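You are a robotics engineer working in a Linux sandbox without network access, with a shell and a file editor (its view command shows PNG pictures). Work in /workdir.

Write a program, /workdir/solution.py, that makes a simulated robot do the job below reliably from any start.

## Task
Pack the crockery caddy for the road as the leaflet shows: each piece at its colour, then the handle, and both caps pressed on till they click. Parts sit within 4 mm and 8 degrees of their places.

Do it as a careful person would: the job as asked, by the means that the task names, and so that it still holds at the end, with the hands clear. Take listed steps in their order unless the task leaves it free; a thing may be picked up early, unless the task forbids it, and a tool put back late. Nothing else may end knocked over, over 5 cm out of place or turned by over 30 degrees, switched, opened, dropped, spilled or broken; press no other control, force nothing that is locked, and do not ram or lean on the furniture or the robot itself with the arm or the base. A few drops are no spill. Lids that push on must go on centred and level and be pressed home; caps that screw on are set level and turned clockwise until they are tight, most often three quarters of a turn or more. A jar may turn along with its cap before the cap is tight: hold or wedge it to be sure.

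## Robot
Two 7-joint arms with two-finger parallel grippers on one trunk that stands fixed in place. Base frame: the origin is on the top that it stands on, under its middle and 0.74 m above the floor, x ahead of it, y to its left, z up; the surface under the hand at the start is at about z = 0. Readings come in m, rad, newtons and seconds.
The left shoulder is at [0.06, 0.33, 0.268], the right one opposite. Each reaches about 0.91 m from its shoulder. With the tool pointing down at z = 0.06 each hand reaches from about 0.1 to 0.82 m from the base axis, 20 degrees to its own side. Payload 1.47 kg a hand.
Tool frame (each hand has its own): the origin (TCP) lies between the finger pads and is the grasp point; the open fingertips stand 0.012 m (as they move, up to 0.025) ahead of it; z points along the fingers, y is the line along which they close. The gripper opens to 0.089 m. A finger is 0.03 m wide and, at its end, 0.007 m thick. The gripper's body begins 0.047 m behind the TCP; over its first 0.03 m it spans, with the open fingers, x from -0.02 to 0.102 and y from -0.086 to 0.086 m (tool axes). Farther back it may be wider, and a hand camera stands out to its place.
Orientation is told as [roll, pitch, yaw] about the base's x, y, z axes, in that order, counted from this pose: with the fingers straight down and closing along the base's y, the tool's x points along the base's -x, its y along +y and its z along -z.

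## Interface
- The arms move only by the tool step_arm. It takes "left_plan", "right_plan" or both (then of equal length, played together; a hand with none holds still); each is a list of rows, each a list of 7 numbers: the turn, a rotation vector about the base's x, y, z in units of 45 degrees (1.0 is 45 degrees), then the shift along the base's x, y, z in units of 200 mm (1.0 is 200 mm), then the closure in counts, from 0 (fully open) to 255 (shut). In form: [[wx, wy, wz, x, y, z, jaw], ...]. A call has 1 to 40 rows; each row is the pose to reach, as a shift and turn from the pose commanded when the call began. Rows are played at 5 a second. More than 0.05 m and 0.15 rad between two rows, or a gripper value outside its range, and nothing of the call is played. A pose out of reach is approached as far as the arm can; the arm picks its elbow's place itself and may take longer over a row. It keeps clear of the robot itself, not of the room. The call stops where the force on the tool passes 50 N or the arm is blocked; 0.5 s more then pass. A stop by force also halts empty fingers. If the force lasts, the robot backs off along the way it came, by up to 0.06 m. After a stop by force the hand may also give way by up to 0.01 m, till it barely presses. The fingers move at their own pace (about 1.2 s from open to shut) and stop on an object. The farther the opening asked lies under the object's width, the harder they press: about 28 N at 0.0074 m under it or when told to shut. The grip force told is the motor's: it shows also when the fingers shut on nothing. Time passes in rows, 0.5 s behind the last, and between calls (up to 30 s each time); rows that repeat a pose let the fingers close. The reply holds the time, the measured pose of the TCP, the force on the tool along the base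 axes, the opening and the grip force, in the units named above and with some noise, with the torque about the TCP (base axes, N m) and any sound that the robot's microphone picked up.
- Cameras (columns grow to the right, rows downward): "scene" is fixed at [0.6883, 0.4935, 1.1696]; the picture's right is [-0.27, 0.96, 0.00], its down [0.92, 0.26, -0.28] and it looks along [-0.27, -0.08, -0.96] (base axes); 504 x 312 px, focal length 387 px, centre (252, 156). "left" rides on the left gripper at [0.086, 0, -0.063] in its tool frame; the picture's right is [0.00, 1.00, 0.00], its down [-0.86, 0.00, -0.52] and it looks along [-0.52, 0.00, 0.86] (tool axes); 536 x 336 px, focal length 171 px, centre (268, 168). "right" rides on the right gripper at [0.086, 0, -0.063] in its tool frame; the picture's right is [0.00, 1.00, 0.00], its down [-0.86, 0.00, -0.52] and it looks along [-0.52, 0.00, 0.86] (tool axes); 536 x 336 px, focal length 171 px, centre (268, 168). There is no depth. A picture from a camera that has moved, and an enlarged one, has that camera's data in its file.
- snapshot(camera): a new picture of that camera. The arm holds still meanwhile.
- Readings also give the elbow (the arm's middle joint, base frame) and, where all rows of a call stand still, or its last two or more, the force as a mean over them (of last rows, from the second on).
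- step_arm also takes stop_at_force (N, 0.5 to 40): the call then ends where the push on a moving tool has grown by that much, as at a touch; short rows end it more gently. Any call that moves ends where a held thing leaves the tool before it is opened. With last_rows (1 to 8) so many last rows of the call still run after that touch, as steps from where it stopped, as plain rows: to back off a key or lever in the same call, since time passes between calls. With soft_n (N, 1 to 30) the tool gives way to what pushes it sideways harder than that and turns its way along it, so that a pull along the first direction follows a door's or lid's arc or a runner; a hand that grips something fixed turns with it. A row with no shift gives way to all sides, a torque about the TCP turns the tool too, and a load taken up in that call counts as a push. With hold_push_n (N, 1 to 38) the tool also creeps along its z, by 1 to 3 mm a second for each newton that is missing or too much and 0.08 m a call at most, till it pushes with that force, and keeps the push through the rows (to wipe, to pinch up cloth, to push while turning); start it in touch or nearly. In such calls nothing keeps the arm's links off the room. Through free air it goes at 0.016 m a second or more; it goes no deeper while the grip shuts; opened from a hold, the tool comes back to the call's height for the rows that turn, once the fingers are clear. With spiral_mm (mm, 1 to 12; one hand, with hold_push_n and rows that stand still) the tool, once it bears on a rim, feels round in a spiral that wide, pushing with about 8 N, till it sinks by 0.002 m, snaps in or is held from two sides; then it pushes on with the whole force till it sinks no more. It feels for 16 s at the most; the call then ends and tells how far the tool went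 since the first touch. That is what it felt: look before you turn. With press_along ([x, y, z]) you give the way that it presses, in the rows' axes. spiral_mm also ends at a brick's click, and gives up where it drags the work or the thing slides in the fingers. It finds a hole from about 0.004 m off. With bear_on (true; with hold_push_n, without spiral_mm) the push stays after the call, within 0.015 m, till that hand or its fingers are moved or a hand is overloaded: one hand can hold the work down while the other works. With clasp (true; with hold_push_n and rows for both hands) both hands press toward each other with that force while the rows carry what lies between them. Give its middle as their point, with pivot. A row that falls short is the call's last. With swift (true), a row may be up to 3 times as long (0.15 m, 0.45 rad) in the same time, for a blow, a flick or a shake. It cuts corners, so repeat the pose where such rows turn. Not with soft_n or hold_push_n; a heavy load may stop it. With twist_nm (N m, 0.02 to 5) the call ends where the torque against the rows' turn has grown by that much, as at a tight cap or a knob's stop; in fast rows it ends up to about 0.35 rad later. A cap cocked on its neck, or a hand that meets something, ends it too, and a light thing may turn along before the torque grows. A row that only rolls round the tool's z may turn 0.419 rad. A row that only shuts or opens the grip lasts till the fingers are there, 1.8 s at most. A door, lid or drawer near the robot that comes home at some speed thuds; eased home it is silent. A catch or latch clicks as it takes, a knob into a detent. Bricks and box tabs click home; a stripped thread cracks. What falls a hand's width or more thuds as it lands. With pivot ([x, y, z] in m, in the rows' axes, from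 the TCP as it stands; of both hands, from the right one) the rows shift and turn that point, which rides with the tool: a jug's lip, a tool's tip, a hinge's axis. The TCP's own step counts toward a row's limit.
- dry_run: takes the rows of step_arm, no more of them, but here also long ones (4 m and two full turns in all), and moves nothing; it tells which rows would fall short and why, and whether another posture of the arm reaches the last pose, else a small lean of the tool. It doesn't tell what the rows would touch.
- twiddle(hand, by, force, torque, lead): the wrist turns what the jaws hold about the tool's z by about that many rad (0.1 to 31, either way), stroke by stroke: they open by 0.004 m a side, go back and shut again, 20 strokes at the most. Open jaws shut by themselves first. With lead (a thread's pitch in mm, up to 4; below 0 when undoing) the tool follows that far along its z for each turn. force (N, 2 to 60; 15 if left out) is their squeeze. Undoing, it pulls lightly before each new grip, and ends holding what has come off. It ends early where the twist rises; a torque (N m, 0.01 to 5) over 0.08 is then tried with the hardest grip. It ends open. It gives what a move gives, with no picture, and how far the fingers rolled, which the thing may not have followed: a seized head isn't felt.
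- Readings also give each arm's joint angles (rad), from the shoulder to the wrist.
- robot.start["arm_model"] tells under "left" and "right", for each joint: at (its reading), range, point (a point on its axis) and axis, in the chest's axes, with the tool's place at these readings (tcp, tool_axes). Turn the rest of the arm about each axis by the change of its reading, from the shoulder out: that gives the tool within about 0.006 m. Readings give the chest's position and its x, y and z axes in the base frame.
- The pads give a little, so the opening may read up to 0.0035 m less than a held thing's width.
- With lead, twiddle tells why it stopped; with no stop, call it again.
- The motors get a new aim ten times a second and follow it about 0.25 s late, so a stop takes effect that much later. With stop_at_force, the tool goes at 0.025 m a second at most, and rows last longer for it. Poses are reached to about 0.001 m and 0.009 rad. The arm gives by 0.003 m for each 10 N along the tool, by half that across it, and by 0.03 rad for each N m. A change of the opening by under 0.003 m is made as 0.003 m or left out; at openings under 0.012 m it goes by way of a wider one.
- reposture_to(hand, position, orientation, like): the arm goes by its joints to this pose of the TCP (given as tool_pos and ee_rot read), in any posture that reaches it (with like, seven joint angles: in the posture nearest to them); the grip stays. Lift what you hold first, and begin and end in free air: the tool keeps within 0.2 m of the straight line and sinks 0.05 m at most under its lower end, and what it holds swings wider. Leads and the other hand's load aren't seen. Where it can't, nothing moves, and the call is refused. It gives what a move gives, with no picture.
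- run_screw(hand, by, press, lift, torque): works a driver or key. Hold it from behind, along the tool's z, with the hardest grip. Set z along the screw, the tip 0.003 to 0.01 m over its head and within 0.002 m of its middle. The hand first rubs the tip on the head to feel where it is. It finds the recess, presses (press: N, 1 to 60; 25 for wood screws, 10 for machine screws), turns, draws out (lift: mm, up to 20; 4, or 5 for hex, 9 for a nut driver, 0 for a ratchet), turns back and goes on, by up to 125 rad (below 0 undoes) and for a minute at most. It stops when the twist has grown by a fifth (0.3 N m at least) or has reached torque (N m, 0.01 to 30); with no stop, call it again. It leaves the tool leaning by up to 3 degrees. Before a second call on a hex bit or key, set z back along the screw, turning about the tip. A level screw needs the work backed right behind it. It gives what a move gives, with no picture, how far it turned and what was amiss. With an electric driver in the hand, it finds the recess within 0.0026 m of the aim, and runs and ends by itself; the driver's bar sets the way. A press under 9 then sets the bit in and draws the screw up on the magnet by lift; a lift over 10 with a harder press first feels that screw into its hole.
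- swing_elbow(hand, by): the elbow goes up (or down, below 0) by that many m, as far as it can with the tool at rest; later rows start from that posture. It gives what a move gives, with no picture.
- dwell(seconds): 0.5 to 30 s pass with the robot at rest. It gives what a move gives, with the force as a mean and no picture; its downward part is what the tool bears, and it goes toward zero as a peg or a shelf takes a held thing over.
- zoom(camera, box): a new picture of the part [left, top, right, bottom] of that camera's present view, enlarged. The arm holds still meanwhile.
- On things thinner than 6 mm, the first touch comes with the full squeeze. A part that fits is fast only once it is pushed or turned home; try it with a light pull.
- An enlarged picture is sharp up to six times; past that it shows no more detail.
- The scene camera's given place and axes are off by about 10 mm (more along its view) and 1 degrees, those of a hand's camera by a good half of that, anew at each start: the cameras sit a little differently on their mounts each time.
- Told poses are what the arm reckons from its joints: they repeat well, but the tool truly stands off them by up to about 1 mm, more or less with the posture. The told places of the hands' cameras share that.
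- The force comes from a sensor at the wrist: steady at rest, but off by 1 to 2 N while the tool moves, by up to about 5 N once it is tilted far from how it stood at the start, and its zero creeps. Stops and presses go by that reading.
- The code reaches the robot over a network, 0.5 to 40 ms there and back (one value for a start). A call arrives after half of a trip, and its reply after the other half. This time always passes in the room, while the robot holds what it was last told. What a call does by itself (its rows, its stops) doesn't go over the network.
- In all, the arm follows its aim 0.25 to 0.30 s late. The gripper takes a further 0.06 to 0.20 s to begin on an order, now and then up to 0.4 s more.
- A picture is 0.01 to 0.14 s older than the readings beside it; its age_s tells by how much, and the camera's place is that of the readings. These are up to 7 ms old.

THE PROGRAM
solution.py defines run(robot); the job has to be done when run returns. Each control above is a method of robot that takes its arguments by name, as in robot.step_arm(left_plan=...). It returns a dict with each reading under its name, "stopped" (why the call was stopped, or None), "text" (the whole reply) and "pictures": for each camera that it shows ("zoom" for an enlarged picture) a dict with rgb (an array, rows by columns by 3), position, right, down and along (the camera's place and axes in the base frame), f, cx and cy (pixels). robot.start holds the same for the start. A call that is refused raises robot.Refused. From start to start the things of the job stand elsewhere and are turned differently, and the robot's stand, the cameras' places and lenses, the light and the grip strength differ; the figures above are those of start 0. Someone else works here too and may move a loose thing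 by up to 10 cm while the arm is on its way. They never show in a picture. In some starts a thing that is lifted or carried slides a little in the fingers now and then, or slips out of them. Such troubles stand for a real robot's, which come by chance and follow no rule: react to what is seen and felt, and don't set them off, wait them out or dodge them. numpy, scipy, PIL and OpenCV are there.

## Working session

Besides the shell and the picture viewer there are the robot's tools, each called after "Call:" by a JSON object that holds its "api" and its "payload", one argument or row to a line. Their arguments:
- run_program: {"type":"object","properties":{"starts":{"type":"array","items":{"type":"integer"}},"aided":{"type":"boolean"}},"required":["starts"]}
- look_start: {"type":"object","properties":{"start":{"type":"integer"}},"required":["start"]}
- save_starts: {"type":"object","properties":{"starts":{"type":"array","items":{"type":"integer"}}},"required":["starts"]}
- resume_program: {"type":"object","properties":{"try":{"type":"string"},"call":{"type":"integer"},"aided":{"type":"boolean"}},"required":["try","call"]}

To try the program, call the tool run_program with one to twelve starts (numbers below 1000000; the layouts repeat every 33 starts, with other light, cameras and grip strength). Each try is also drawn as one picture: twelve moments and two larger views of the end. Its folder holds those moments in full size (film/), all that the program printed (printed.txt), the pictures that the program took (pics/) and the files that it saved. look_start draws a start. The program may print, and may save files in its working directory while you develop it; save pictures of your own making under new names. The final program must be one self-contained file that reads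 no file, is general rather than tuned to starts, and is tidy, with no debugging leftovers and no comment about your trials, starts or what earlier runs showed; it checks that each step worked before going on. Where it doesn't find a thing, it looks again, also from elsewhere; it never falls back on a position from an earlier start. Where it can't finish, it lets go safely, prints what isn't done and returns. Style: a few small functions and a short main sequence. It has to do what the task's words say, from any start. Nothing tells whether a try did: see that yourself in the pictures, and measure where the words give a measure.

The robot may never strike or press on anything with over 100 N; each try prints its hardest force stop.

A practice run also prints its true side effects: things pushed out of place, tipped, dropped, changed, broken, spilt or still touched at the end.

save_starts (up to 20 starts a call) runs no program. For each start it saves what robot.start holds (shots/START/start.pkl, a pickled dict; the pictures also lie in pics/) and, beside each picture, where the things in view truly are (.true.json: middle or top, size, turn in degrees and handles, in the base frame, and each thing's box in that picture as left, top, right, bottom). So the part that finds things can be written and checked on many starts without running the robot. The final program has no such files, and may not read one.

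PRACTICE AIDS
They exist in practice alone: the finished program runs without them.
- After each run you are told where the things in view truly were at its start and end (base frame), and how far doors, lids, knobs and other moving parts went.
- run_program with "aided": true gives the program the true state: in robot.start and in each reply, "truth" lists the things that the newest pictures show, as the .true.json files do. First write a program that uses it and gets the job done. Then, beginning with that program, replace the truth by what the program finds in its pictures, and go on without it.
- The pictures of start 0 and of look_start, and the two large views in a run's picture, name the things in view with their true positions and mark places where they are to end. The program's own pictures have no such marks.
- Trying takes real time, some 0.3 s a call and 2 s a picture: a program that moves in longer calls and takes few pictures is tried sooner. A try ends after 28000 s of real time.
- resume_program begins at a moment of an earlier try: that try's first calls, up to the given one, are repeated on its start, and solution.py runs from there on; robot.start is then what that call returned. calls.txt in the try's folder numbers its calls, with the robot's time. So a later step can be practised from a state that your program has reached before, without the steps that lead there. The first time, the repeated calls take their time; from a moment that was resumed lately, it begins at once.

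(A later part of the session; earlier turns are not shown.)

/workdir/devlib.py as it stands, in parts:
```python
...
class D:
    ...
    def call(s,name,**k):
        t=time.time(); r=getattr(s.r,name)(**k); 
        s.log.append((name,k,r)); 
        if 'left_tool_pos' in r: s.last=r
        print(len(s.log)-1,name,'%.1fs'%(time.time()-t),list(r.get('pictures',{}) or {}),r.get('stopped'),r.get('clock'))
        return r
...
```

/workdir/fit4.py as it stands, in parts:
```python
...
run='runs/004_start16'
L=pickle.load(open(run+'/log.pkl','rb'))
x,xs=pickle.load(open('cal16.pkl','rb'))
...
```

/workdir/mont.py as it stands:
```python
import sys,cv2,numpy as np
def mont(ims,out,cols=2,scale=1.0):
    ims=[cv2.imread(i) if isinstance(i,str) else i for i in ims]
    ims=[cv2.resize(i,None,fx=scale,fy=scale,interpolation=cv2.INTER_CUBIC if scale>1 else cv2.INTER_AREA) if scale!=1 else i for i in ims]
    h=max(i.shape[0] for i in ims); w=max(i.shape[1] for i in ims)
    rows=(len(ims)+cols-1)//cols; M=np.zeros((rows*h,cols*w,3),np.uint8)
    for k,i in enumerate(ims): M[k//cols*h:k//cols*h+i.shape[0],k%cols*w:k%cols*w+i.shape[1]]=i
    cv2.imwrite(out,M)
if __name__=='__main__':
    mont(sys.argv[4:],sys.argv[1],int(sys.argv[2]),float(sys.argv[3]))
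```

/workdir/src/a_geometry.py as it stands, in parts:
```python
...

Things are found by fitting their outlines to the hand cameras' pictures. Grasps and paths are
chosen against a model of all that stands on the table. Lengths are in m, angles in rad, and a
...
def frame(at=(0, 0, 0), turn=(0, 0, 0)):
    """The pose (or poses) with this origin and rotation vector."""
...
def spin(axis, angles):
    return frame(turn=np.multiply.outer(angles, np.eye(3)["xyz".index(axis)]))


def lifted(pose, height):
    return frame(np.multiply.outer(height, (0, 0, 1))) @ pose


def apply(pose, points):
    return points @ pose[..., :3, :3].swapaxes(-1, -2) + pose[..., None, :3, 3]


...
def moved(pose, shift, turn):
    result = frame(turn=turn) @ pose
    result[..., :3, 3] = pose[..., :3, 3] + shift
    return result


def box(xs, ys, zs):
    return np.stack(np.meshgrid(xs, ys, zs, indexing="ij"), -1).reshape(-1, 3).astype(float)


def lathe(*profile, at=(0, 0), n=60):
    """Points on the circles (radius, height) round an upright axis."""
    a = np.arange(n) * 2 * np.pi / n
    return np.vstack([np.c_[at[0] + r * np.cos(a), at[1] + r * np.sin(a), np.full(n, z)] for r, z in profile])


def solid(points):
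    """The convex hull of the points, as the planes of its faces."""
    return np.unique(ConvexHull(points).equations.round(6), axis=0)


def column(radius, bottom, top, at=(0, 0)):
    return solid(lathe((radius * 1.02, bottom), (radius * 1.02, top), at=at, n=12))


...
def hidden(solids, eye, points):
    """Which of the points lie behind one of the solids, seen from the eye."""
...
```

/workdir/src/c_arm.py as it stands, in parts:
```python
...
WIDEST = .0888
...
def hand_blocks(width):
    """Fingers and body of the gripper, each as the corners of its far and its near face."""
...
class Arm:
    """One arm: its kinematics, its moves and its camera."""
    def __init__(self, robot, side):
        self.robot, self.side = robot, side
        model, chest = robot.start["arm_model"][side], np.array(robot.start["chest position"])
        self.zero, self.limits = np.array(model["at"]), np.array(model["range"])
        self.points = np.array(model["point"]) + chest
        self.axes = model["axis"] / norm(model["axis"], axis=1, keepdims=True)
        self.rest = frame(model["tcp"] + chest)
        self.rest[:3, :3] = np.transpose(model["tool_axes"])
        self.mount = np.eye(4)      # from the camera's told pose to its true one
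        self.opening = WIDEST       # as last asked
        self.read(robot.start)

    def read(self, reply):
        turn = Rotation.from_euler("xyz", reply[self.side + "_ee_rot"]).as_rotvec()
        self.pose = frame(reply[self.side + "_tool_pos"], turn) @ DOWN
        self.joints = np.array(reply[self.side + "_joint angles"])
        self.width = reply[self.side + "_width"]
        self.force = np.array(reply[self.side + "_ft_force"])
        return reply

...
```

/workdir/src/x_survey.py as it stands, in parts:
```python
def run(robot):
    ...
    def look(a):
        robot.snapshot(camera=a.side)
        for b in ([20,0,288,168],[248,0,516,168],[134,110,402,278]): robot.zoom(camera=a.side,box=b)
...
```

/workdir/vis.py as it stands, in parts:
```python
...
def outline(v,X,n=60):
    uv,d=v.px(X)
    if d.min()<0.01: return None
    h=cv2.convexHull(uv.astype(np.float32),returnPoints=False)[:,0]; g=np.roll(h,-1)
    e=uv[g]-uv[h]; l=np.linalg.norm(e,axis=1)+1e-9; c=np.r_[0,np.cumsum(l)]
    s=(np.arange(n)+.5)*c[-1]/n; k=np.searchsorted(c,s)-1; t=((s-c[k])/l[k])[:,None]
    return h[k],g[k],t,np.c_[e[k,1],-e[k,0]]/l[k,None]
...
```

View /workdir/v/a.png

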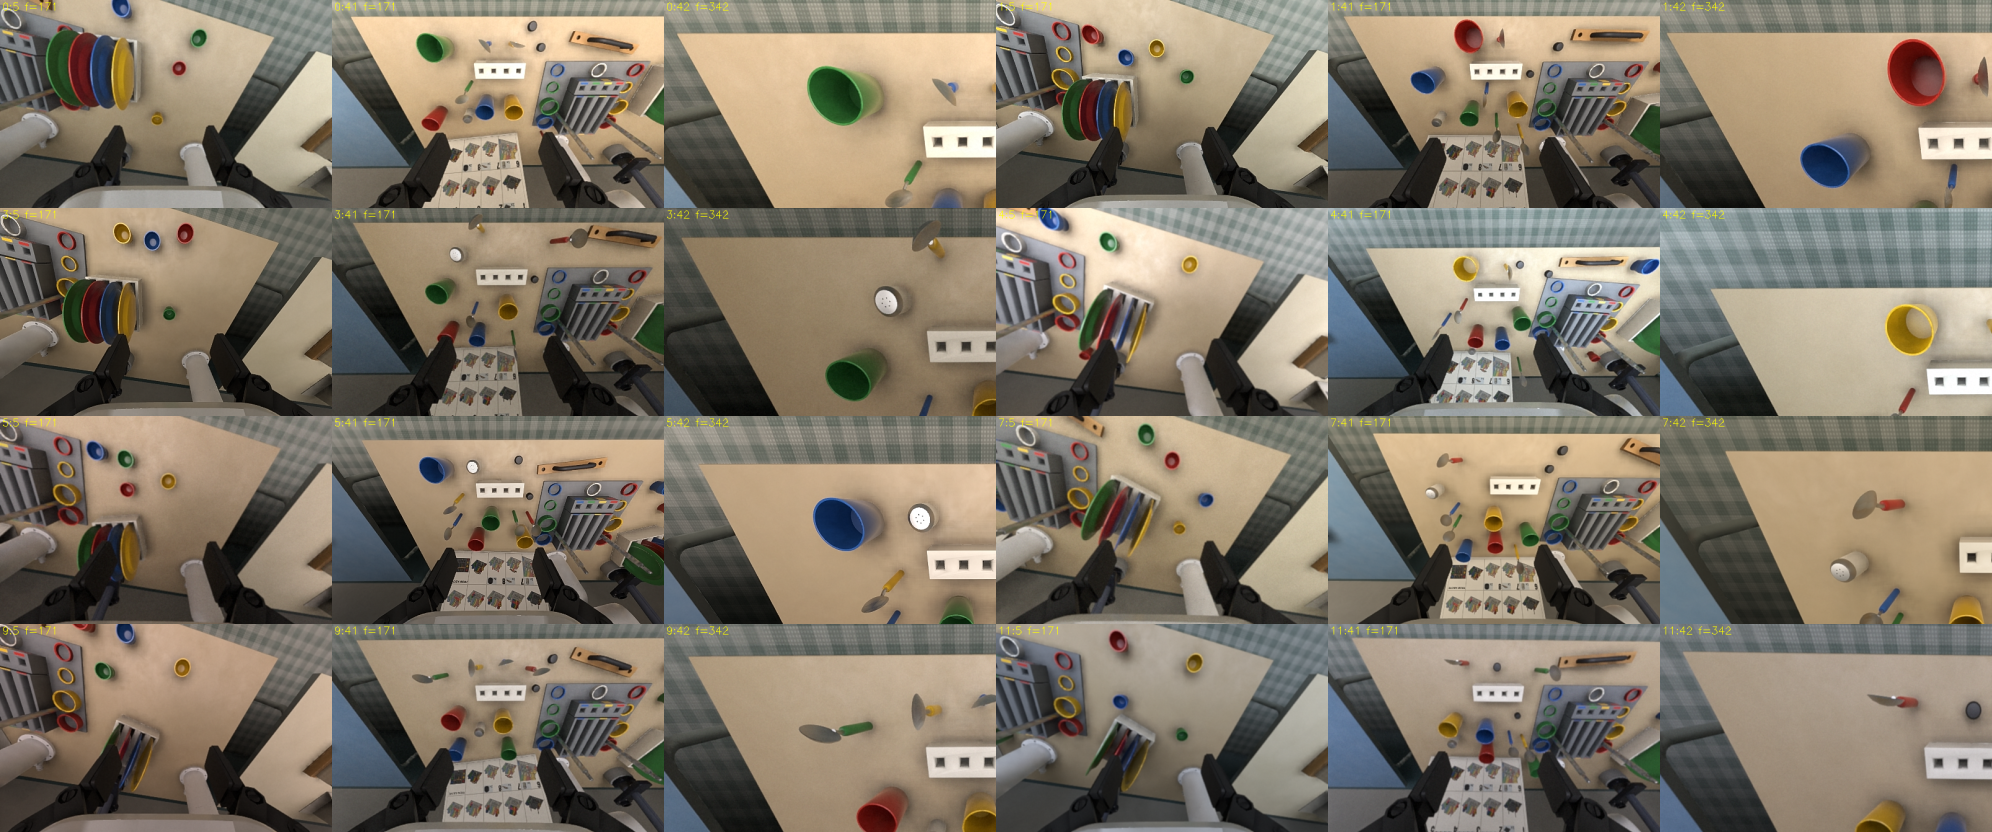

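```bash
cd /workdir && cat > src/b_shapes.py <<'E'

# ---------------------------------------------------------------- the things of the job

COLOURS = ("red", "yellow", "green", "blue")
LANES = {colour: (k - 1.5) * .036 for k, colour in enumerate(COLOURS)}
CUP_RINGS = dict(red=(-.0487, -.1249), yellow=(.0251, -.1249), green=(.0251, .1249), blue=(-.0487, .1249))
EGG_RINGS = dict(red=(.155, -.1249), yellow=(.097, -.1249), green=(.097, .1249), blue=(.155, .1249))
SALT_RING, POSTS = (.157, 0), ((-.012, -.084), (-.012, .084))
FLOOR, SHOULDER, PIN_TIP = .0065, .181, .2055


@dataclass
class Shape:
    """How a kind of thing looks and what room it takes, in its own frame."""
    outlines: list          # (points, colour): convex features whose edges show in a picture
    solids: list            # convex bodies
    marks: list             # (points, colour, weight): where a colour speaks for or against the thing
    round: bool = False     # turning it about its z changes nothing


@dataclass
class Grip:
    """How a kind of thing is taken: the fingers close along its x and may lean about the pivot."""
    pivot: tuple
    bite: float             # how far the fingertips go past the pivot
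    width: float
    opening: float


@dataclass(eq=False)
class Thing:
    name: str
    shape: Shape
    grip: Grip = None
    seat: np.ndarray = None     # its place, in the caddy's frame
    entry: float = 0            # how far above its place it first meets the caddy
    pose: np.ndarray = None
    packed: bool = False

    def solids(self):
        return [planes @ inv(self.pose) for planes in self.shape.solids]


def vessel(colour, *profile, rim=True):
    """A round thing with this outer profile, from the foot to the top."""
    (foot, _), (radius, height) = profile[0], max(profile)
    height = profile[-1][1]
    outlines = [(lathe(*profile), colour)] + rim * [(lathe(profile[-1]), colour)]
    marks = [(lathe((.6 * foot, .3 * height), (.7 * radius, .9 * height), n=8), colour, 1),
             (lathe((foot + .01, 0), (radius + .008, height), n=8), colour, -1)]
    return Shape(outlines, [column(radius, 0, height)], marks, round=True)


def on_edge(points):
    """Points laid out round z, stood up round x."""
    return points[:, (2, 1, 0)]


def plate(colour):
    rim = on_edge(lathe((.085, .007), (.085, .004), n=120))
    upper = on_edge(lathe((.079, .005), n=24))
    upper = upper[upper[:, 2] > .03]
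    solids = [solid(on_edge(lathe(*faces, n=16))) for faces in [((.086, .007), (.086, .004)), ((.062, .004), (.046, -.007))]]
    return Shape([(rim, colour)], solids, [(upper, colour, 1), (upper * (1, 1.2, 1.2), colour, -1)])


def spoon(colour):
    stem = vessel(colour, (.0058, 0), (.0058, .0765), rim=False)
    bowl = on_edge(lathe(*[(k, .0034 - .0074 * (1 - k * k)) for k in (1, .8, .55, .2)], n=40))
    bowl = bowl * (1, .016, .0243) + (0, 0, .1215)
    marks = [(box([0], [0], np.linspace(.01, .07, 7)), colour, 1), (lathe((.014, .02), (.014, .06), n=8), colour, -1)]
    return Shape(stem.outlines + [(bowl, "any")],
                 [column(.006, 0, .1), solid(box((-.004, .004), (-.016, .016), (.097, .146)))], marks)


def handle():
    bar, arch = box((-.0127, .0127), (-.1, .1), (0, .0118)), lathe((.0057, -.04), (.0057, .04))[:, (0, 2, 1)] + (0, 0, .0443)
    holes = [(lathe((.0052, .0118), at=(0, y)), "black") for y in (-.084, .084)]
    marks = [(box([0], np.linspace(-.04, .04, 7), [.044]), "black", 1), (box((-.014, .014), (-.03, .03), [.044]), "black", -1),
             (box((-.006, .006), (-.095, -.07, .07, .095), [.012]), "wood", 1)]
    return Shape([(bar, "wood"), (arch, "black")] + holes,
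                 [solid(bar), solid(box((-.006, .006), (-.058, .058), (0, .05)))], marks)


def caddy():
    rings = ([(at, .0318, .0335, colour) for colour, at in CUP_RINGS.items()]
             + [(at, .0206, .0175, colour) for colour, at in EGG_RINGS.items()] + [(SALT_RING, .0212, .022, "white")])
    outlines = [(lathe((r, z), at=at), colour) for at, r, z, colour in rings]
    for colour, y in LANES.items():
        for xs, z in [((.1229, .1289), .0523), ((.0833, .086), .0582), ((-.086, -.0833), .0582)]:
            outlines.append((box(xs, (y - .011, y + .011), [z]), colour))
    solids = [solid(box(*spans)) for spans in [((-.087, .182), (-.165, .165), (0, FLOOR)),
                                               ((-.086, .086), (-.072, .072), (0, .058)),
                                               ((.086, .132), (-.072, .072), (0, .052))]]
    solids += [column(r - .002, 0, z - .001, at) for at, r, z, _ in rings]
    solids += [column(r, 0, z, at) for at in POSTS for r, z in [(.007, SHOULDER), (.0045, PIN_TIP)]]
    marks = [(lathe((r - .002, z), at=at, n=10), colour, 1) for at, r, z, colour in rings[:8]]
    return Shape(outlines, solids, marks)


def stand():
    body = box((-.022, .022), (-.072, .072), (0, .047))
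    marks = [(box((-.015, .015), np.linspace(-.066, .066, 7), [.047]), "white", 1),
             (box((-.035, .035), np.linspace(-.085, .085, 7), [.047]), "white", -1)]
    return Shape([(body, "any"), (body[1::2], "white")], [solid(body)], marks)


def leaflet():
    lean = spin("y", -np.pi / 6)
    face = apply(lean, box([0], (-.2126, .2126), (0, .33)))
    marks = [(apply(lean, box([0], np.linspace(-w, w, 9), zs)), "paper", weight)
             for w, zs, weight in [(.2, (.012, .16, .32), 1), (.24, (.345,), -.5)]]
    marks += [(apply(lean, box([0], (-.23, .23), np.linspace(.02, .3, 5))), "paper", -.5),
              (box([.015], np.linspace(-.2, .2, 9), [0]), "paper", -.5)]
    return Shape([(face, "any")], [solid(np.r_[face, face * (1, 1, 0)])], marks)


RACK = Shape([], [solid(box((-.073, .073), (-.087, .087), (0, .056)))], [])


def steps():
    """The leaflet's steps in their order, each with the things that it packs."""
    def seat(x, y, z=FLOOR, yaw=0):
        return frame((x, y, z), (0, 0, yaw))

    salt = vessel("grey", (.017, 0), (.017, .055), (.0132, .061))
    salt.outlines = [(points, "any") for points, _ in salt.outlines]
    return [
        [Thing(c + " plate", plate(c), Grip((0, 0, 0), -.066, .003, .02), seat(0, y, FLOOR + .085, np.pi / 2), .052)
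         for c, y in LANES.items()],
        [Thing(c + " cup", vessel(c, (.0258, 0), (.0301, .0845)), Grip((0, 0, .082), .019, .06, .08), seat(*at), .027)
         for c, at in CUP_RINGS.items()],
        [Thing(c + " egg cup", vessel(c, (.0153, 0), (.0211, .026), (.0211, .038)), Grip((0, 0, .032), .01, .042, .06), seat(*at), .011)
         for c, at in EGG_RINGS.items()],
        [Thing(c + " spoon", spoon(c), Grip((0, 0, .1215), .014, .007, .03), seat(.11, y, yaw=np.pi / 2), .046)
         for c, y in LANES.items()],
        [Thing("salt pot", salt, Grip((0, 0, .047), .012, .034, .054), seat(*SALT_RING), .016)],
        [Thing("handle", handle(), Grip((0, 0, .0443), .012, .0114, .035), seat(POSTS[0][0], 0, SHOULDER), .025)],
        [Thing(side + " cap", vessel("black", (.0114, 0), (.0114, .014), (.0102, .016), rim=False), Grip((0, 0, .011), .006, .0228, .042),
               seat(*at, SHOULDER + .012), .013) for side, at in zip(("right", "left"), POSTS)],
    ]

E
cat > src/d_vision.py <<'E'

# ---------------------------------------------------------------- seeing

TABLE_COLOUR = np.array([205, 175, 140.])
TINTS = dict(red=(1, -1, 0), yellow=(0, 1, -1), green=(-1, 1, 0), blue=(-1, 0, 1), wood=(1, 0, -1),
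             white=(.4, .4, .4), black=(-.4, -.4, -.4))
TESTS = dict(red=lambda r, g, b: r > 1.6 * g,
             yellow=lambda r, g, b: (b < .52 * g) & (g > .66 * r),
             green=lambda r, g, b: (g > 1.2 * r) & (g > 1.2 * b),
             blue=lambda r, g, b: (b > 1.3 * r) & (b > 1.1 * g),
             wood=lambda r, g, b: (r > 1.3 * g) & (r < 1.7 * g) & (b < .7 * g),
             black=lambda r, g, b: r + g + b < 270,
             grey=lambda r, g, b: (b > .76 * r) & (b < 1.2 * r) & (r > 70),
             white=lambda r, g, b: b > 175,
             paper=lambda r, g, b: (b > .76 * r) & (g > 125))
TABLE = (-.1, -.4, .62, 1.0)        # where things are looked for: least x and y, most x and y
CELL = .003
STANDING = (.03, .03, 1e-5, 1e-5, 1e-5, .5)     # how far a fit may shift and turn a pose
COARSE = (.012, .008, .005, .003, .002, .0015)  # how far from an outline its edge is sought, step by step
FINE = COARSE[2:]


class View:
    """A picture from a hand's camera, with the fingers blanked out."""

    def __init__(self, picture, arm):
        self.arm, self.tool, self.width = arm, arm.pose, arm.width
        self.told = frame(picture["position"], Rotation.from_matrix(
            np.transpose([picture["right"], picture["down"], picture["along"]])).as_rotvec())
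        self.focal, self.centre = picture["f"], np.array([picture["cx"], picture["cy"]]) - .5
        self.raw = cv2.GaussianBlur(picture["rgb"].astype(np.float32), (0, 0), .7)
        self.develop()

    def develop(self):
        self.image = self.raw * self.arm.gain
        for far, near in hand_blocks(self.width)[:3]:
            corners = apply(self.tool, np.r_[far, near])
            shape = np.vstack([self.project(corners + d)[0] for d in box(*[(-.001, .001)] * 3)])
            cv2.fillConvexPoly(self.image, cv2.convexHull(shape.astype(np.int32)), (np.nan,) * 3)

    @property
    def pose(self):
        return self.told @ self.arm.mount

    def project(self, points):
        local = apply(inv(self.pose), points)
        return self.focal * local[:, :2] / np.maximum(local[:, 2:], .005) + self.centre, local[:, 2]

    def from_above(self, image, z, area):
        """The image as it falls on the level z: rows along x, columns along y, NaN where it doesn't."""
        lens = np.array([[self.focal, 0, self.centre[0]], [0, self.focal, self.centre[1]], [0, 0, 1]])
        level = np.array([[0, CELL, area[0]], [CELL, 0, area[1]], [0, 0, z], [0, 0, 1]])
        warp = lens @ inv(self.pose)[:3] @ level
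        rows, columns = round((area[2] - area[0]) / CELL), round((area[3] - area[1]) / CELL)
        result = cv2.warpPerspective(image, warp, (columns, rows), flags=cv2.INTER_LINEAR | cv2.WARP_INVERSE_MAP,
                                     borderValue=(np.nan,) * 3)
        result[warp[2, 0] * np.arange(columns) + warp[2, 1] * np.arange(rows)[:, None] + warp[2, 2] < .02] = np.nan
        return result

    def trace(self, points, colour, reach, blockers):
        """Seeks the edge of a convex feature along its outline.

        Gives a row for each spot in sight: the spot, the outline's normal there, how far along it
        the edge lies (NaN if there is none) and the size of a pixel."""
        pixels, depth = self.project(points)
        size = np.array(self.image.shape[1::-1])
        if depth.min() < .01 or (pixels.max(0) < 0).any() or (pixels.min(0) > size).any():
            return np.empty((0, 8))
        first = cv2.convexHull(pixels.astype(np.float32), returnPoints=False)[:, 0]
        second = np.roll(first, -1)
        sides = pixels[second] - pixels[first]
        ends = np.r_[0, np.cumsum(norm(sides, axis=1) + 1e-9)]
        count = int(np.clip(ends[-1] / 5, 8, 80))
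        side, part = np.divmod(np.interp((np.arange(count) + .5) / count * ends[-1], ends, np.arange(len(ends))), 1)
        side = side.astype(int)
        spots = points[first[side]] + part[:, None] * (points[second[side]] - points[first[side]])
        normals = sides[side] @ [[0, -1], [1, 0]] / np.diff(ends)[side, None]
        pixels, depth = self.project(spots)

        span = np.maximum(reach * self.focal / depth, 2.5)
        across = np.linspace(-1, 1, 2 * int(min(40, span.max() * 1.5)) + 1)

        def sample(shift):
            at = (pixels[:, None] + (np.outer(span, across) + shift)[..., None] * normals[:, None]).astype(np.float32)
            return cv2.remap(self.image, at, None, cv2.INTER_LINEAR, borderValue=(np.nan,) * 3)

        step = sample(-1) - sample(1)
        strength = step @ np.float32(TINTS[colour]) if colour in TINTS else .6 * norm(step, axis=2)
        left, middle, right = strength[:, :-2], strength[:, 1:-1], strength[:, 2:]
        peaks = np.where((middle >= left) & (middle > right) & (middle > 5), np.sqrt(abs(middle)), 0)
        best = np.arange(count), np.argmax(peaks * (1 - .6 * across[1:-1] ** 2), 1)
        fraction = .5 * (left - right)[best] / np.minimum((left - 2 * middle + right)[best], -1e-6)
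        found = np.where(peaks[best] > 0, span * (across[best[1] + 1] + fraction * (across[1] - across[0])), np.nan)

        pixel = depth / self.focal
        slant = ((pixels - self.centre) * normals).sum(1) / self.focal
        rows = np.c_[spots, np.c_[normals, -slant] @ self.pose[:3, :3].T, found * pixel, pixel]
        rows = rows[np.isfinite(strength[:, len(across) // 2])]
        return rows[~hidden(blockers, self.pose[:3, 3], rows[:, :3])]


def balance(arm, views):
    """Sets the camera's gains so that the table has its usual colour."""
    table = np.vstack([view.from_above(view.image, 0, (.1, -.2, .5, .8))[::4, ::4].reshape(-1, 3) for view in views])
    table = table[table.sum(1) > np.nanmedian(table.sum(1))]
    arm.gain = np.float32(arm.gain * TABLE_COLOUR / np.median(table, 0))
    for view in views:
        view.develop()


def candidates(shape, views, attitudes, area, count):
    """The poses at which the colours in the pictures speak most for the shape."""
    border = int(max(norm(points, axis=1).max() for points, _, _ in shape.marks) / CELL) + 2
    wider = np.add(area, np.array([-1, -1, 1, 1]) * border * CELL)
    masks, layers = {}, {}

    def layer(colour, z):
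        if colour not in masks:
            masks[colour] = [TESTS[colour](*cv2.split(view.image)) + 0 * view.image[..., 0] for view in views]
        if (colour, z) not in layers:
            seen = np.array([view.from_above(mask, z, wider) for view, mask in zip(views, masks[colour])])
            layers[colour, z] = np.nansum(seen, 0) / (np.isfinite(seen).sum(0) + np.float32(.5))
        return layers[colour, z]

    votes = []
    for attitude in attitudes:
        vote = 0
        for points, colour, weight in shape.marks:
            for x, y, z in np.rint(apply(attitude, points) / CELL).astype(int):
                vote = vote + weight / len(points) * layer(colour, z * CELL)[border + x:x - border, border + y:y - border]
        votes.append(vote)
    which, vote = np.argmax(votes, 0), np.max(votes, 0)
    poses, least = [], .5 * vote.max()
    while len(poses) < count and vote.max() > max(least, .05):
        i, j = np.unravel_index(vote.argmax(), vote.shape)
        poses.append(frame((area[0] + i * CELL, area[1] + j * CELL, 0)) @ attitudes[which[i, j]])
        vote[max(i - 6, 0):i + 7, max(j - 6, 0):j + 7] = 0
    return poses


def edges(outlines, pose, views, reach, blockers):
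    return np.vstack([view.trace(apply(pose, points), colour, reach, blockers)
                      for view in views for points, colour in outlines])


def fit(outlines, pose, views, blockers=(), slack=STANDING, reaches=COARSE, arm=None):
    """Moves the pose until the outlines lie on edges; with an arm, its camera's mount as well.

    Gives the pose and the share of the outlines in sight that the pictures bear out."""
    slack = np.r_[slack, np.full(6 * bool(arm), .02)]
    total = np.zeros(len(slack))
    for reach in reaches:
        rates, misses = [], []
        for view in views:
            rows = edges(outlines, pose, [view], reach, blockers)
            rows = rows[np.isfinite(rows[:, 6])]
            spots, normals, eye = rows[:, :3], rows[:, 3:6], view.pose
            columns = [normals, np.cross(spots - pose[:3, 3], normals)]
            if arm:
                columns += [-normals @ eye[:3, :3], -np.cross(spots - eye[:3, 3], normals) @ eye[:3, :3]]
            rates.append(np.hstack(columns))
            misses.append(rows[:, 6:])
        rates, (miss, pixel) = np.vstack(rates), np.vstack(misses).T
        noise, step = np.hypot(pixel, .0005), np.zeros(len(slack))
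        for scale in (reach, reach / 2, reach / 4, reach / 6, reach / 6):
            weight = 1 / noise ** 2 / (1 + ((miss - rates @ step) / np.maximum(scale, pixel / 2)) ** 2)
            step = np.linalg.solve(rates.T * weight @ rates + np.diag(slack ** -2), rates.T @ (weight * miss) - total / slack ** 2)
        pose, total = moved(pose, step[:3], step[3:6]), total + step
        if arm:
            arm.mount = arm.mount @ frame(step[6:9], step[9:])
    return pose, support(outlines, pose, views, blockers)


def support(outlines, pose, views, blockers=(), tolerance=.001):
    miss, pixel = edges(outlines, pose, views, 3 * tolerance, blockers)[:, 6:].T
    return np.nansum(np.exp(-(miss / np.hypot(.7 * pixel, tolerance)) ** 2)) / (len(miss) + 10)

E
python3 - <<'E'
import re
s=open('/workdir/src/c_arm.py').read()
s=s.replace("        self.opening = WIDEST       # as last asked\n","        self.gain = np.ones(3, np.float32)\n        self.opening = WIDEST       # as last asked\n")
open('/workdir/src/c_arm.py','w').write(s)
E
cat > lab.py <<'E'
import pickle,types,json,time,glob,sys,os
import numpy as np
exec(''.join(open(f).read() for f in sorted(glob.glob('/workdir/src/[a-f]_*.py'))))
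from mont import mont
np.set_printoptions(precision=4,suppress=True,linewidth=200)
def truth(s):
    T={}
    for c in ('scene','left','right'):
        for t in json.load(open(f'/workdir/shots/{s}/pics/000_{c}.true.json'))['things']: T[t['name'].replace('picnic ','')]=t
    return T
def load(run,upto=10**9):
    L=pickle.load(open(run+'/log.pkl','rb')); robot=types.SimpleNamespace(start=L[0][2])
    A={s:Arm(robot,s) for s in('left','right')}; V={}
    for i,l in enumerate(L[:upto]):
        if 'left_tool_pos' in l[2]:
            for a in A.values(): a.read(l[2])
        if l[0] in('snapshot','zoom') and l[1]['camera']!='scene' and 'pictures' in l[2]:
            p=list(l[2]['pictures'].values())[0]; V[i]=View(p,A[l[1]['camera']]); V[i].id=i; V[i].rgb=p['rgb']
    return L,A,V
def draw(v,items,raw=False):
    I=(v.rgb if raw else np.nan_to_num(v.image,nan=90).clip(0,255).astype(np.uint8))[...,::-1].copy()
    for outl,pose in items:
        for X,_ in outl:
            uv,d=v.project(apply(pose,X))
            if d.min()>.01: cv2.polylines(I,[np.clip(cv2.convexHull(uv.astype(np.float32))*16,-1e6,1e6).astype(np.int32)],True,(255,0,255),1,cv2.LINE_AA,4)
    cv2.putText(I,str(getattr(v,'id','')),(3,16),0,.55,(0,255,255))
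    return I
def yaw(T): return np.degrees(np.arctan2(T[1,0],T[0,0]))
E
cat > t.py <<'E'
from lab import *
for s in (0,1,3,4,5,7,9,11):
    L,A,V=load(f'runs/006_start{s}'); C=caddy()
    for side,a in A.items():
        vs=[v for v in V.values() if v.arm is a]; t=time.time()
        balance(a,vs)
        c=candidates(C,[v for v in vs if v.focal<200],spin('z',np.arange(36)*np.pi/18),TABLE,1)[0]; t1=time.time()
        p,sup=fit(C.outlines,c,vs,reaches=(.02,.015)+COARSE,arm=a)
        rel=inv(vs[0].tool)@vs[0].pose
        print(s,side,a.gain.round(2),c[:2,3],round(yaw(c)),p[:2,3],round(yaw(p),2),round(sup,2),a.mount[:3,3],Rotation.from_matrix(a.mount[:3,:3]).as_rotvec(),rel[:3,3],rel[:3,2].round(2),'%.1f %.1f'%(t1-t,time.time()-t1))
E
python3 t.py
```

```text
0 left [1.08 1.07 1.05] [0.266 0.305] 0 [0.2677 0.3006] 0.08 0.69 [ 0.002  -0.0019  0.0049] [0.0059 0.0092 0.0041] [ 0.085   0.0011 -0.058 ] [-0.51  0.01  0.86] 0.7 0.9
0 right [1.35 1.27 1.18] [0.263 0.293] 0 [0.2686 0.3001] 0.07 0.71 [ 0.0019  0.0012 -0.0103] [ 0.0014  0.0017 -0.0021] [ 0.0911  0.0022 -0.0729] [-0.52  0.    0.86] 0.6 0.7
1 left [1.29 1.26 1.22] [0.266 0.302] 0 [0.2682 0.3009] 0.11 0.71 [ 0.0003 -0.0034  0.0116] [0.0093 0.0078 0.0023] [ 0.0835 -0.0002 -0.0512] [-0.51  0.01  0.86] 0.6 0.9
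1 right [1.44 1.35 1.25] [0.269 0.296] 0 [0.2686 0.2997] 0.02 0.77 [-0.0006 -0.0014 -0.0062] [-0.0136  0.0046 -0.0029] [ 0.091 -0.    -0.068] [-0.53  0.    0.85] 0.5 0.8
3 left [1.47 1.45 1.43] [0.269 0.299] 0 [0.2674 0.2995] 0.04 0.72 [-0.0015  0.0016  0.0051] [-0.0013  0.0011  0.0019] [ 0.0814 -0.0013 -0.0599] [-0.52 -0.    0.86] 0.7 0.9
3 right [1.43 1.4  1.35] [0.266 0.296] 0 [0.2677 0.2999] -0.01 0.78 [-0.0041  0.0019 -0.0045] [-0.001   0.0022  0.0018] [ 0.0874 -0.0044 -0.0683] [-0.52  0.    0.86] 0.5 0.7
4 left [0.99 0.89 0.78] [0.242 0.287] 0 [0.2303 0.2902] -4.44 0.68 [ 0.0007  0.0023 -0.004 ] [0.0022 0.0027 0.0036] [ 0.0868  0.0008 -0.0674] [-0.52  0.    0.86] 0.6 1.0
4 right [1.04 0.97 0.85] [0.335 0.731] 180 [0.3961 0.6439] 165.89 0.08 [-0.0634 -0.0432  0.054 ] [-0.0475  0.0613  0.0607] [ 0.0948 -0.0634  0.0049] [-0.56  0.06  0.83] 0.5 0.3
5 left [1.24 1.23 1.18] [0.266 0.302] 0 [0.2675 0.3004] -0.03 0.73 [ 0.0035 -0.0059 -0.0194] [0.0036 0.0021 0.0043] [ 0.0988  0.0032 -0.0718] [-0.51  0.    0.86] 0.6 1.2
5 right [1.28 1.28 1.19] [0.272 0.302] 0 [0.2682 0.2992] -0.03 0.73 [0.0082 0.0043 0.0038] [-0.0009 -0.0111 -0.0003] [ 0.0808  0.0087 -0.0623] [-0.52 -0.01  0.86] 0.5 0.7
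7 left [1.19 1.18 1.2 ] [0.269 0.251] 0 [0.2689 0.2505] 0.0 0.66 [ 0.001   0.001  -0.0022] [ 0.004  -0.0002 -0.0043] [ 0.0868  0.0017 -0.0651] [-0.51 -0.    0.86] 0.6 0.9
7 right [1.27 1.21 1.15] [0.269 0.248] 0 [0.268  0.2502] -0.03 0.71 [0.0047 0.0043 0.0012] [ 0.0011 -0.0075 -0.006 ] [ 0.0817  0.004  -0.0646] [-0.52 -0.01  0.86] 0.5 0.8
9 left [1.31 1.27 1.18] [0.275 0.296] 0 [0.2679 0.3003] 0.08 0.7 [0.0032 0.0037 0.0003] [-0.0028 -0.0039 -0.0026] [ 0.0826  0.0028 -0.0645] [-0.52 -0.    0.85] 0.6 0.9
9 right [1.29 1.32 1.25] [0.278 0.296] 0 [0.2694 0.2996] -0.02 0.76 [ 0.0026  0.0071 -0.0004] [ 0.0027  0.004  -0.0091] [ 0.0806  0.0025 -0.0674] [-0.51  0.    0.86] 0.5 0.7
11 left [1.38 1.31 1.16] [0.269 0.302] 0 [0.2684 0.3008] 0.05 0.65 [-0.0025  0.0019  0.0031] [ 0.      0.0078 -0.0072] [ 0.0822 -0.0019 -0.0615] [-0.51  0.01  0.86] 0.5 0.9
11 right [1.46 1.33 1.14] [0.263 0.293] 0 [0.268  0.3013] 0.03 0.68 [ 0.002  -0.0043 -0.0082] [-0.0001 -0.0069  0.0133] [ 0.0941  0.0011 -0.0678] [-0.52 -0.01  0.86] 0.5 0.7
```

```bash
cd /workdir && python3 - <<'E'
s=open('src/b_shapes.py').read()
s=s.replace("""    marks = [(lathe((r - .002, z), at=at, n=10), colour, 1) for at, r, z, colour in rings[:8]]
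""","""    marks = [(lathe((r - .002, z), at=at, n=10), colour, 1) for at, r, z, colour in rings[:8]]
    marks.append((box(np.linspace(-.07, .16, 5), np.linspace(-.07, .07, 4), [.03]), "grey", 3))
""")
open('src/b_shapes.py','w').write(s)
E
cat > t.py <<'E'
from lab import *
def find(shape,views,blockers,att,area=TABLE,count=4,slack=STANDING,reaches=COARSE):
    cs=candidates(shape,views,att,area,count)
    fs=[fit(shape.outlines,c,views,blockers,slack,reaches) for c in cs]
    return sorted(fs,key=lambda f:-f[1])
YAWS=spin('z',np.arange(36)*np.pi/18)
for s in map(int,sys.argv[1:]):
    L,A,V=load(f'runs/006_start{s}'); C=Thing('caddy',caddy()); T=truth(s)
    for side,a in A.items():
        vs=[v for v in V.values() if v.arm is a]; t=time.time()
        balance(a,vs)
        c=candidates(C.shape,[v for v in vs if v.focal<200],YAWS,TABLE,1)[0]
        C.pose,sup=fit(C.shape.outlines,c,vs,reaches=(.02,.015)+COARSE,arm=a); [v.develop() for v in vs]
    print('start',s,C.pose[:2,3],round(sup,2))
    views=list(V.values()); wide=[v for v in views if v.focal<200]; known=[C]
    S=steps(); things=[Thing('leaflet',leaflet()),Thing('stand',stand())]+[t for g in S for t in g][:-1]
    for th in things:
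        t=time.time(); n=th.name
        att=YAWS if n in('leaflet','stand','handle') else lifted(YAWS[:18],.089) if 'plate' in n else np.eye(4)[None]
        sh=th.shape
        if 'spoon' in n: sh=Shape(sh.outlines[:1],sh.solids,sh.marks)
        fs=find(sh,wide,[p for k in known for p in k.solids()],att,slack=(.03,.03,.001,.1,.1,.5) if 'plate' in n else STANDING,reaches=(.03,.02)+COARSE if n=='leaflet' else COARSE)
        if not fs: print(n,'none'); continue
        th.pose=fs[0][0]; known.append(th)
        e=(th.pose[:2,3]-T[n]['centre'][:2])*1000 if n in T else th.pose[:2,3]
        print('  %-14s'%n,e.round(3 if n not in T else 1),round(yaw(th.pose)),T.get(n,{}).get('yaw') if 'plate' in n else '',[round(float(f[1]),2) for f in fs],'%.1fs'%(time.time()-t))
    mont([draw(v,[(k.shape.outlines,k.pose) for k in known]) for v in wide[1:]],'v/a.png',4,.9)
E
python3 t.py 0 4
```

```text
start 0 [0.2686 0.3001] 0.71
  leaflet        [0.108 0.74 ] 8  [0.54, 0.53, 0.52, 0.28] 0.8s
  stand          [0.429 0.611] 0  [0.73, 0.52, 0.51, 0.42] 0.5s
  red plate      [-0.  -1.3] 97 97.0 [0.47, 0.47] 0.3s
  yellow plate   [0.4 0.3] 97 97.0 [0.54, 0.54, 0.45, 0.16] 0.4s
  green plate    [-0.2 -1. ] 97 97.0 [0.55, 0.3] 0.3s
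  blue plate     [ 0.3 -0.5] 97 97.0 [0.63, 0.32, 0.14] 0.5s
  red cup        [-0.6  1. ] 6  [0.48, 0.48, 0.1] 0.3s
  yellow cup     [-0.5  0.1] 6  [0.54, 0.54, 0.36, 0.36] 0.5s
  green cup      [-0.7  0.5] -25  [0.53, 0.53, 0.11, 0.11] 0.4s
  blue cup       [-0.6  0.6] -4  [0.57, 0.57, 0.16, 0.06] 0.5s
  red egg cup    [ 0.2 -0.2] 0  [0.59, 0.12, 0.09, 0.0] 0.4s
  yellow egg cup [ 0.8 -0.7] -6  [0.56, 0.32, 0.23, 0.0] 0.5s
  green egg cup  [-0.2 -0.3] -13  [0.56, 0.0] 0.2s
  blue egg cup   [0.5 0.4] -10  [0.67] 0.2s
  red spoon      [ 1.3 -0.1] 7  [0.51] 0.2s
  yellow spoon   [0.5 0.8] 4  [0.52, 0.27, 0.17, 0.0] 0.4s
  green spoon    [0.2 0.1] 6  [0.65, 0.2, 0.2, 0.11] 0.4s
  blue spoon     [ 0.1 -0. ] 0  [0.6, 0.21, 0.15, 0.07] 0.4s
  salt pot       [0.128 0.556] 8  [0.28, 0.26, 0.25, 0.22] 0.5s
  handle         [0.498 0.31 ] 171  [0.59, 0.37, 0.36, 0.29] 1.4s
  right cap      [0.537 0.525] 7  [0.71, 0.7, 0.21, 0.0] 0.3s
start 4 [0.23   0.2884] 0.73
  leaflet        [0.052 0.75 ] -3  [0.57, 0.57, 0.36, 0.34] 0.8s
  stand          [0.38 0.61] 0  [0.74, 0.51, 0.49, 0.36] 0.5s
  red plate      [-0.3 -1.8] 81 81.0 [0.4, 0.11, 0.09] 0.4s
  yellow plate   [ 15.4 103.3] 81 81.0 [0.42, 0.41, 0.41, 0.41] 0.4s
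  green plate    [-0.5 -1.4] 81 81.0 [0.53, 0.5, 0.19, 0.05] 0.5s
  blue plate     [0.6 0.3] 81 81.0 [0.63, 0.43, 0.26, 0.15] 0.5s
  red cup        [-0.3 -0.7] -2  [0.43, 0.42, 0.42, 0.05] 0.5s
  yellow cup     [0.2 0.6] -4  [0.41, 0.26, 0.26, 0.07] 0.5s
  green cup      [0.4 0. ] -10  [0.5, 0.5, 0.5, 0.07] 0.6s
  blue cup       [0.2 0.1] -10  [0.5, 0.5, 0.06] 0.4s
  red egg cup    [-0.6 -0.2] -18  [0.46, 0.45, 0.13] 0.4s
  yellow egg cup [-0.6 -0.5] -13  [0.41, 0.41, 0.34, 0.1] 0.5s
  green egg cup  [-0.5 -1.1] -9  [0.59, 0.0] 0.3s
  blue egg cup   [-0.3 -0.4] 3  [0.49, 0.0] 0.3s
  red spoon      [ 0.4 -1.4] -2  [0.55] 0.2s
  yellow spoon   [ 0.8 -0.9] 2  [0.47, 0.3] 0.2s
  green spoon    [0.2 1. ] -1  [0.6, 0.19, 0.11, 0.09] 0.4s
  blue spoon     [0.2 0.4] -1  [0.73, 0.16, 0.15, 0.12] 0.4s
  salt pot       [0.388 0.579] 5  [0.25, 0.22, 0.2, 0.2] 0.6s
  handle         [0.472 0.312] 1  [0.54, 0.35, 0.35, 0.34] 1.3s
  right cap      [0.464 0.538] 5  [0.7, 0.67, 0.21, 0.0] 0.4s
```

View /workdir/v/a.png

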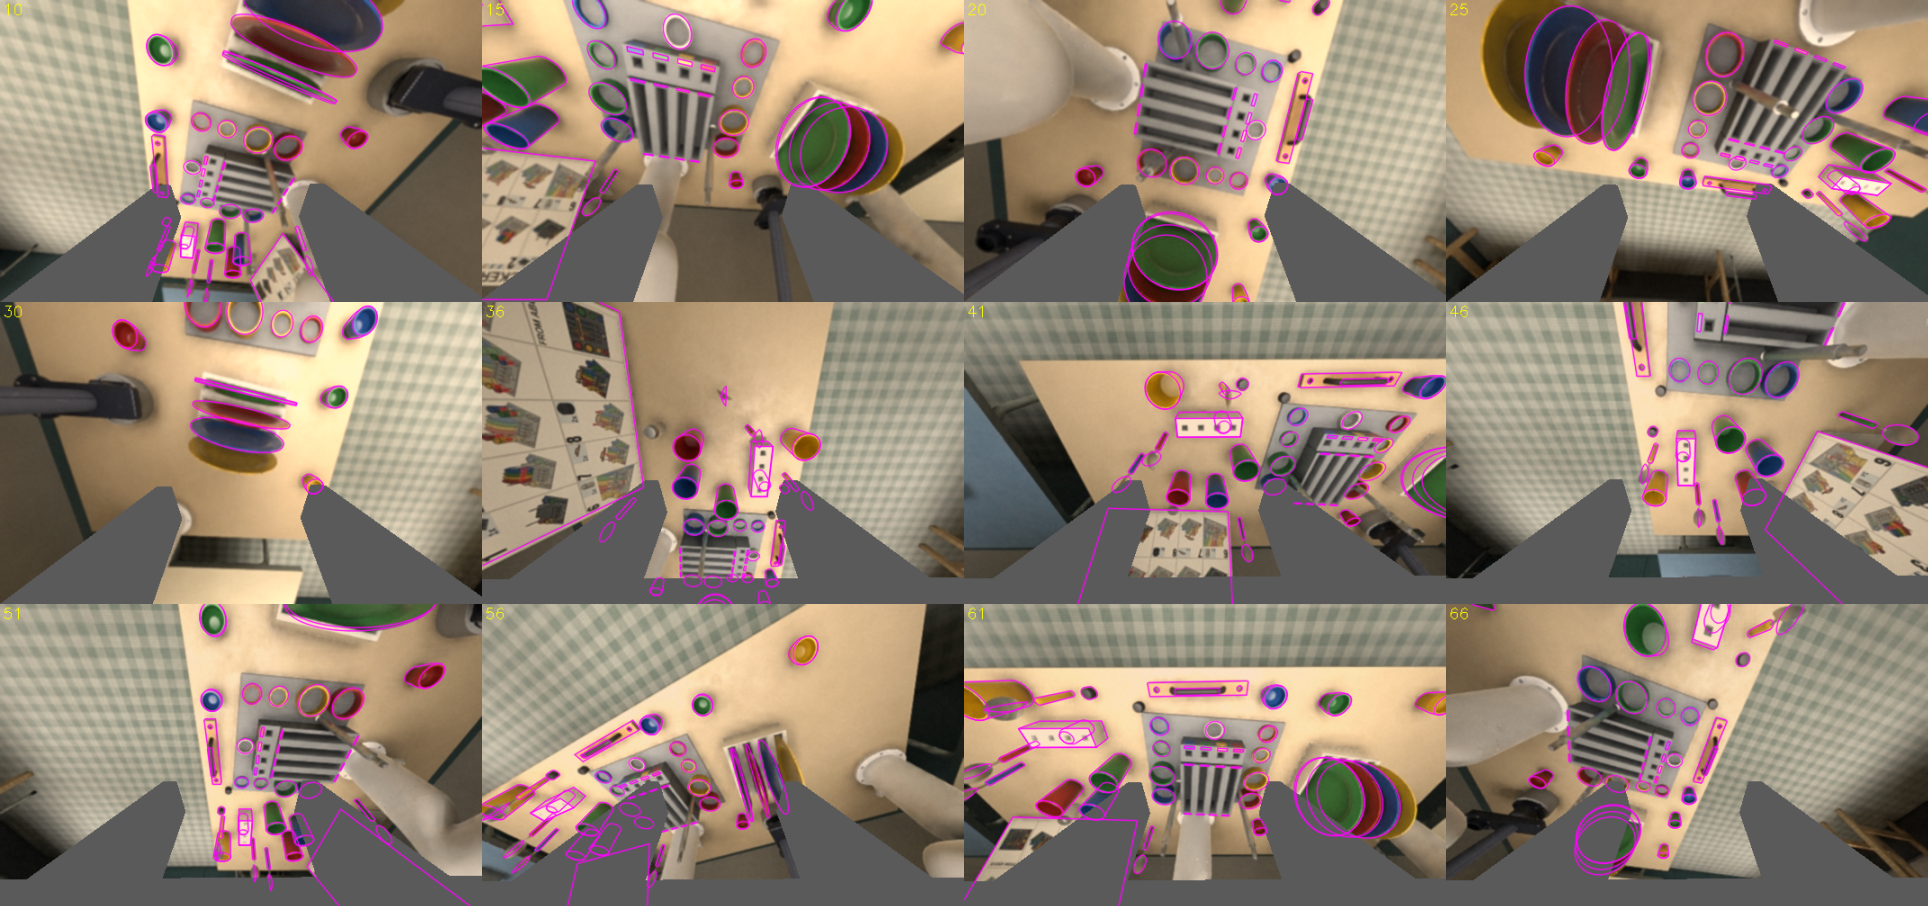

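```bash
cd /workdir && cat > t2.py <<'E'
from lab import *
ims=[]
for s,p in [(0,(.283,.727)),(4,(.125,.725)),(11,(.244,.777)),(3,(.47,.735)),(9,(.335,.68))]:
    L,A,V=load(f'runs/006_start{s}'); a=A['left']; vs=[v for v in V.values() if v.arm is a]; balance(a,vs); n=0
    for v in vs:
        uv,d=v.project(np.array([[*p,.03]])); u,w=uv[0].astype(int); r=int(.07*v.focal/max(d[0],.1))
        if d[0]>.05 and r<u<536-r and r<w<336-r and np.isfinite(v.image[w,u,0]) and n<9:
            ims.append(cv2.resize(draw(v,[])[w-r:w+r,u-r:u+r],(200,200),interpolation=cv2.INTER_CUBIC)); n+=1
    ims+=[np.zeros((200,200,3),np.uint8)]*(9-n)
mont(ims,'v/a.png',9)
E
python3 t2.py
```

```text
(no output)
```

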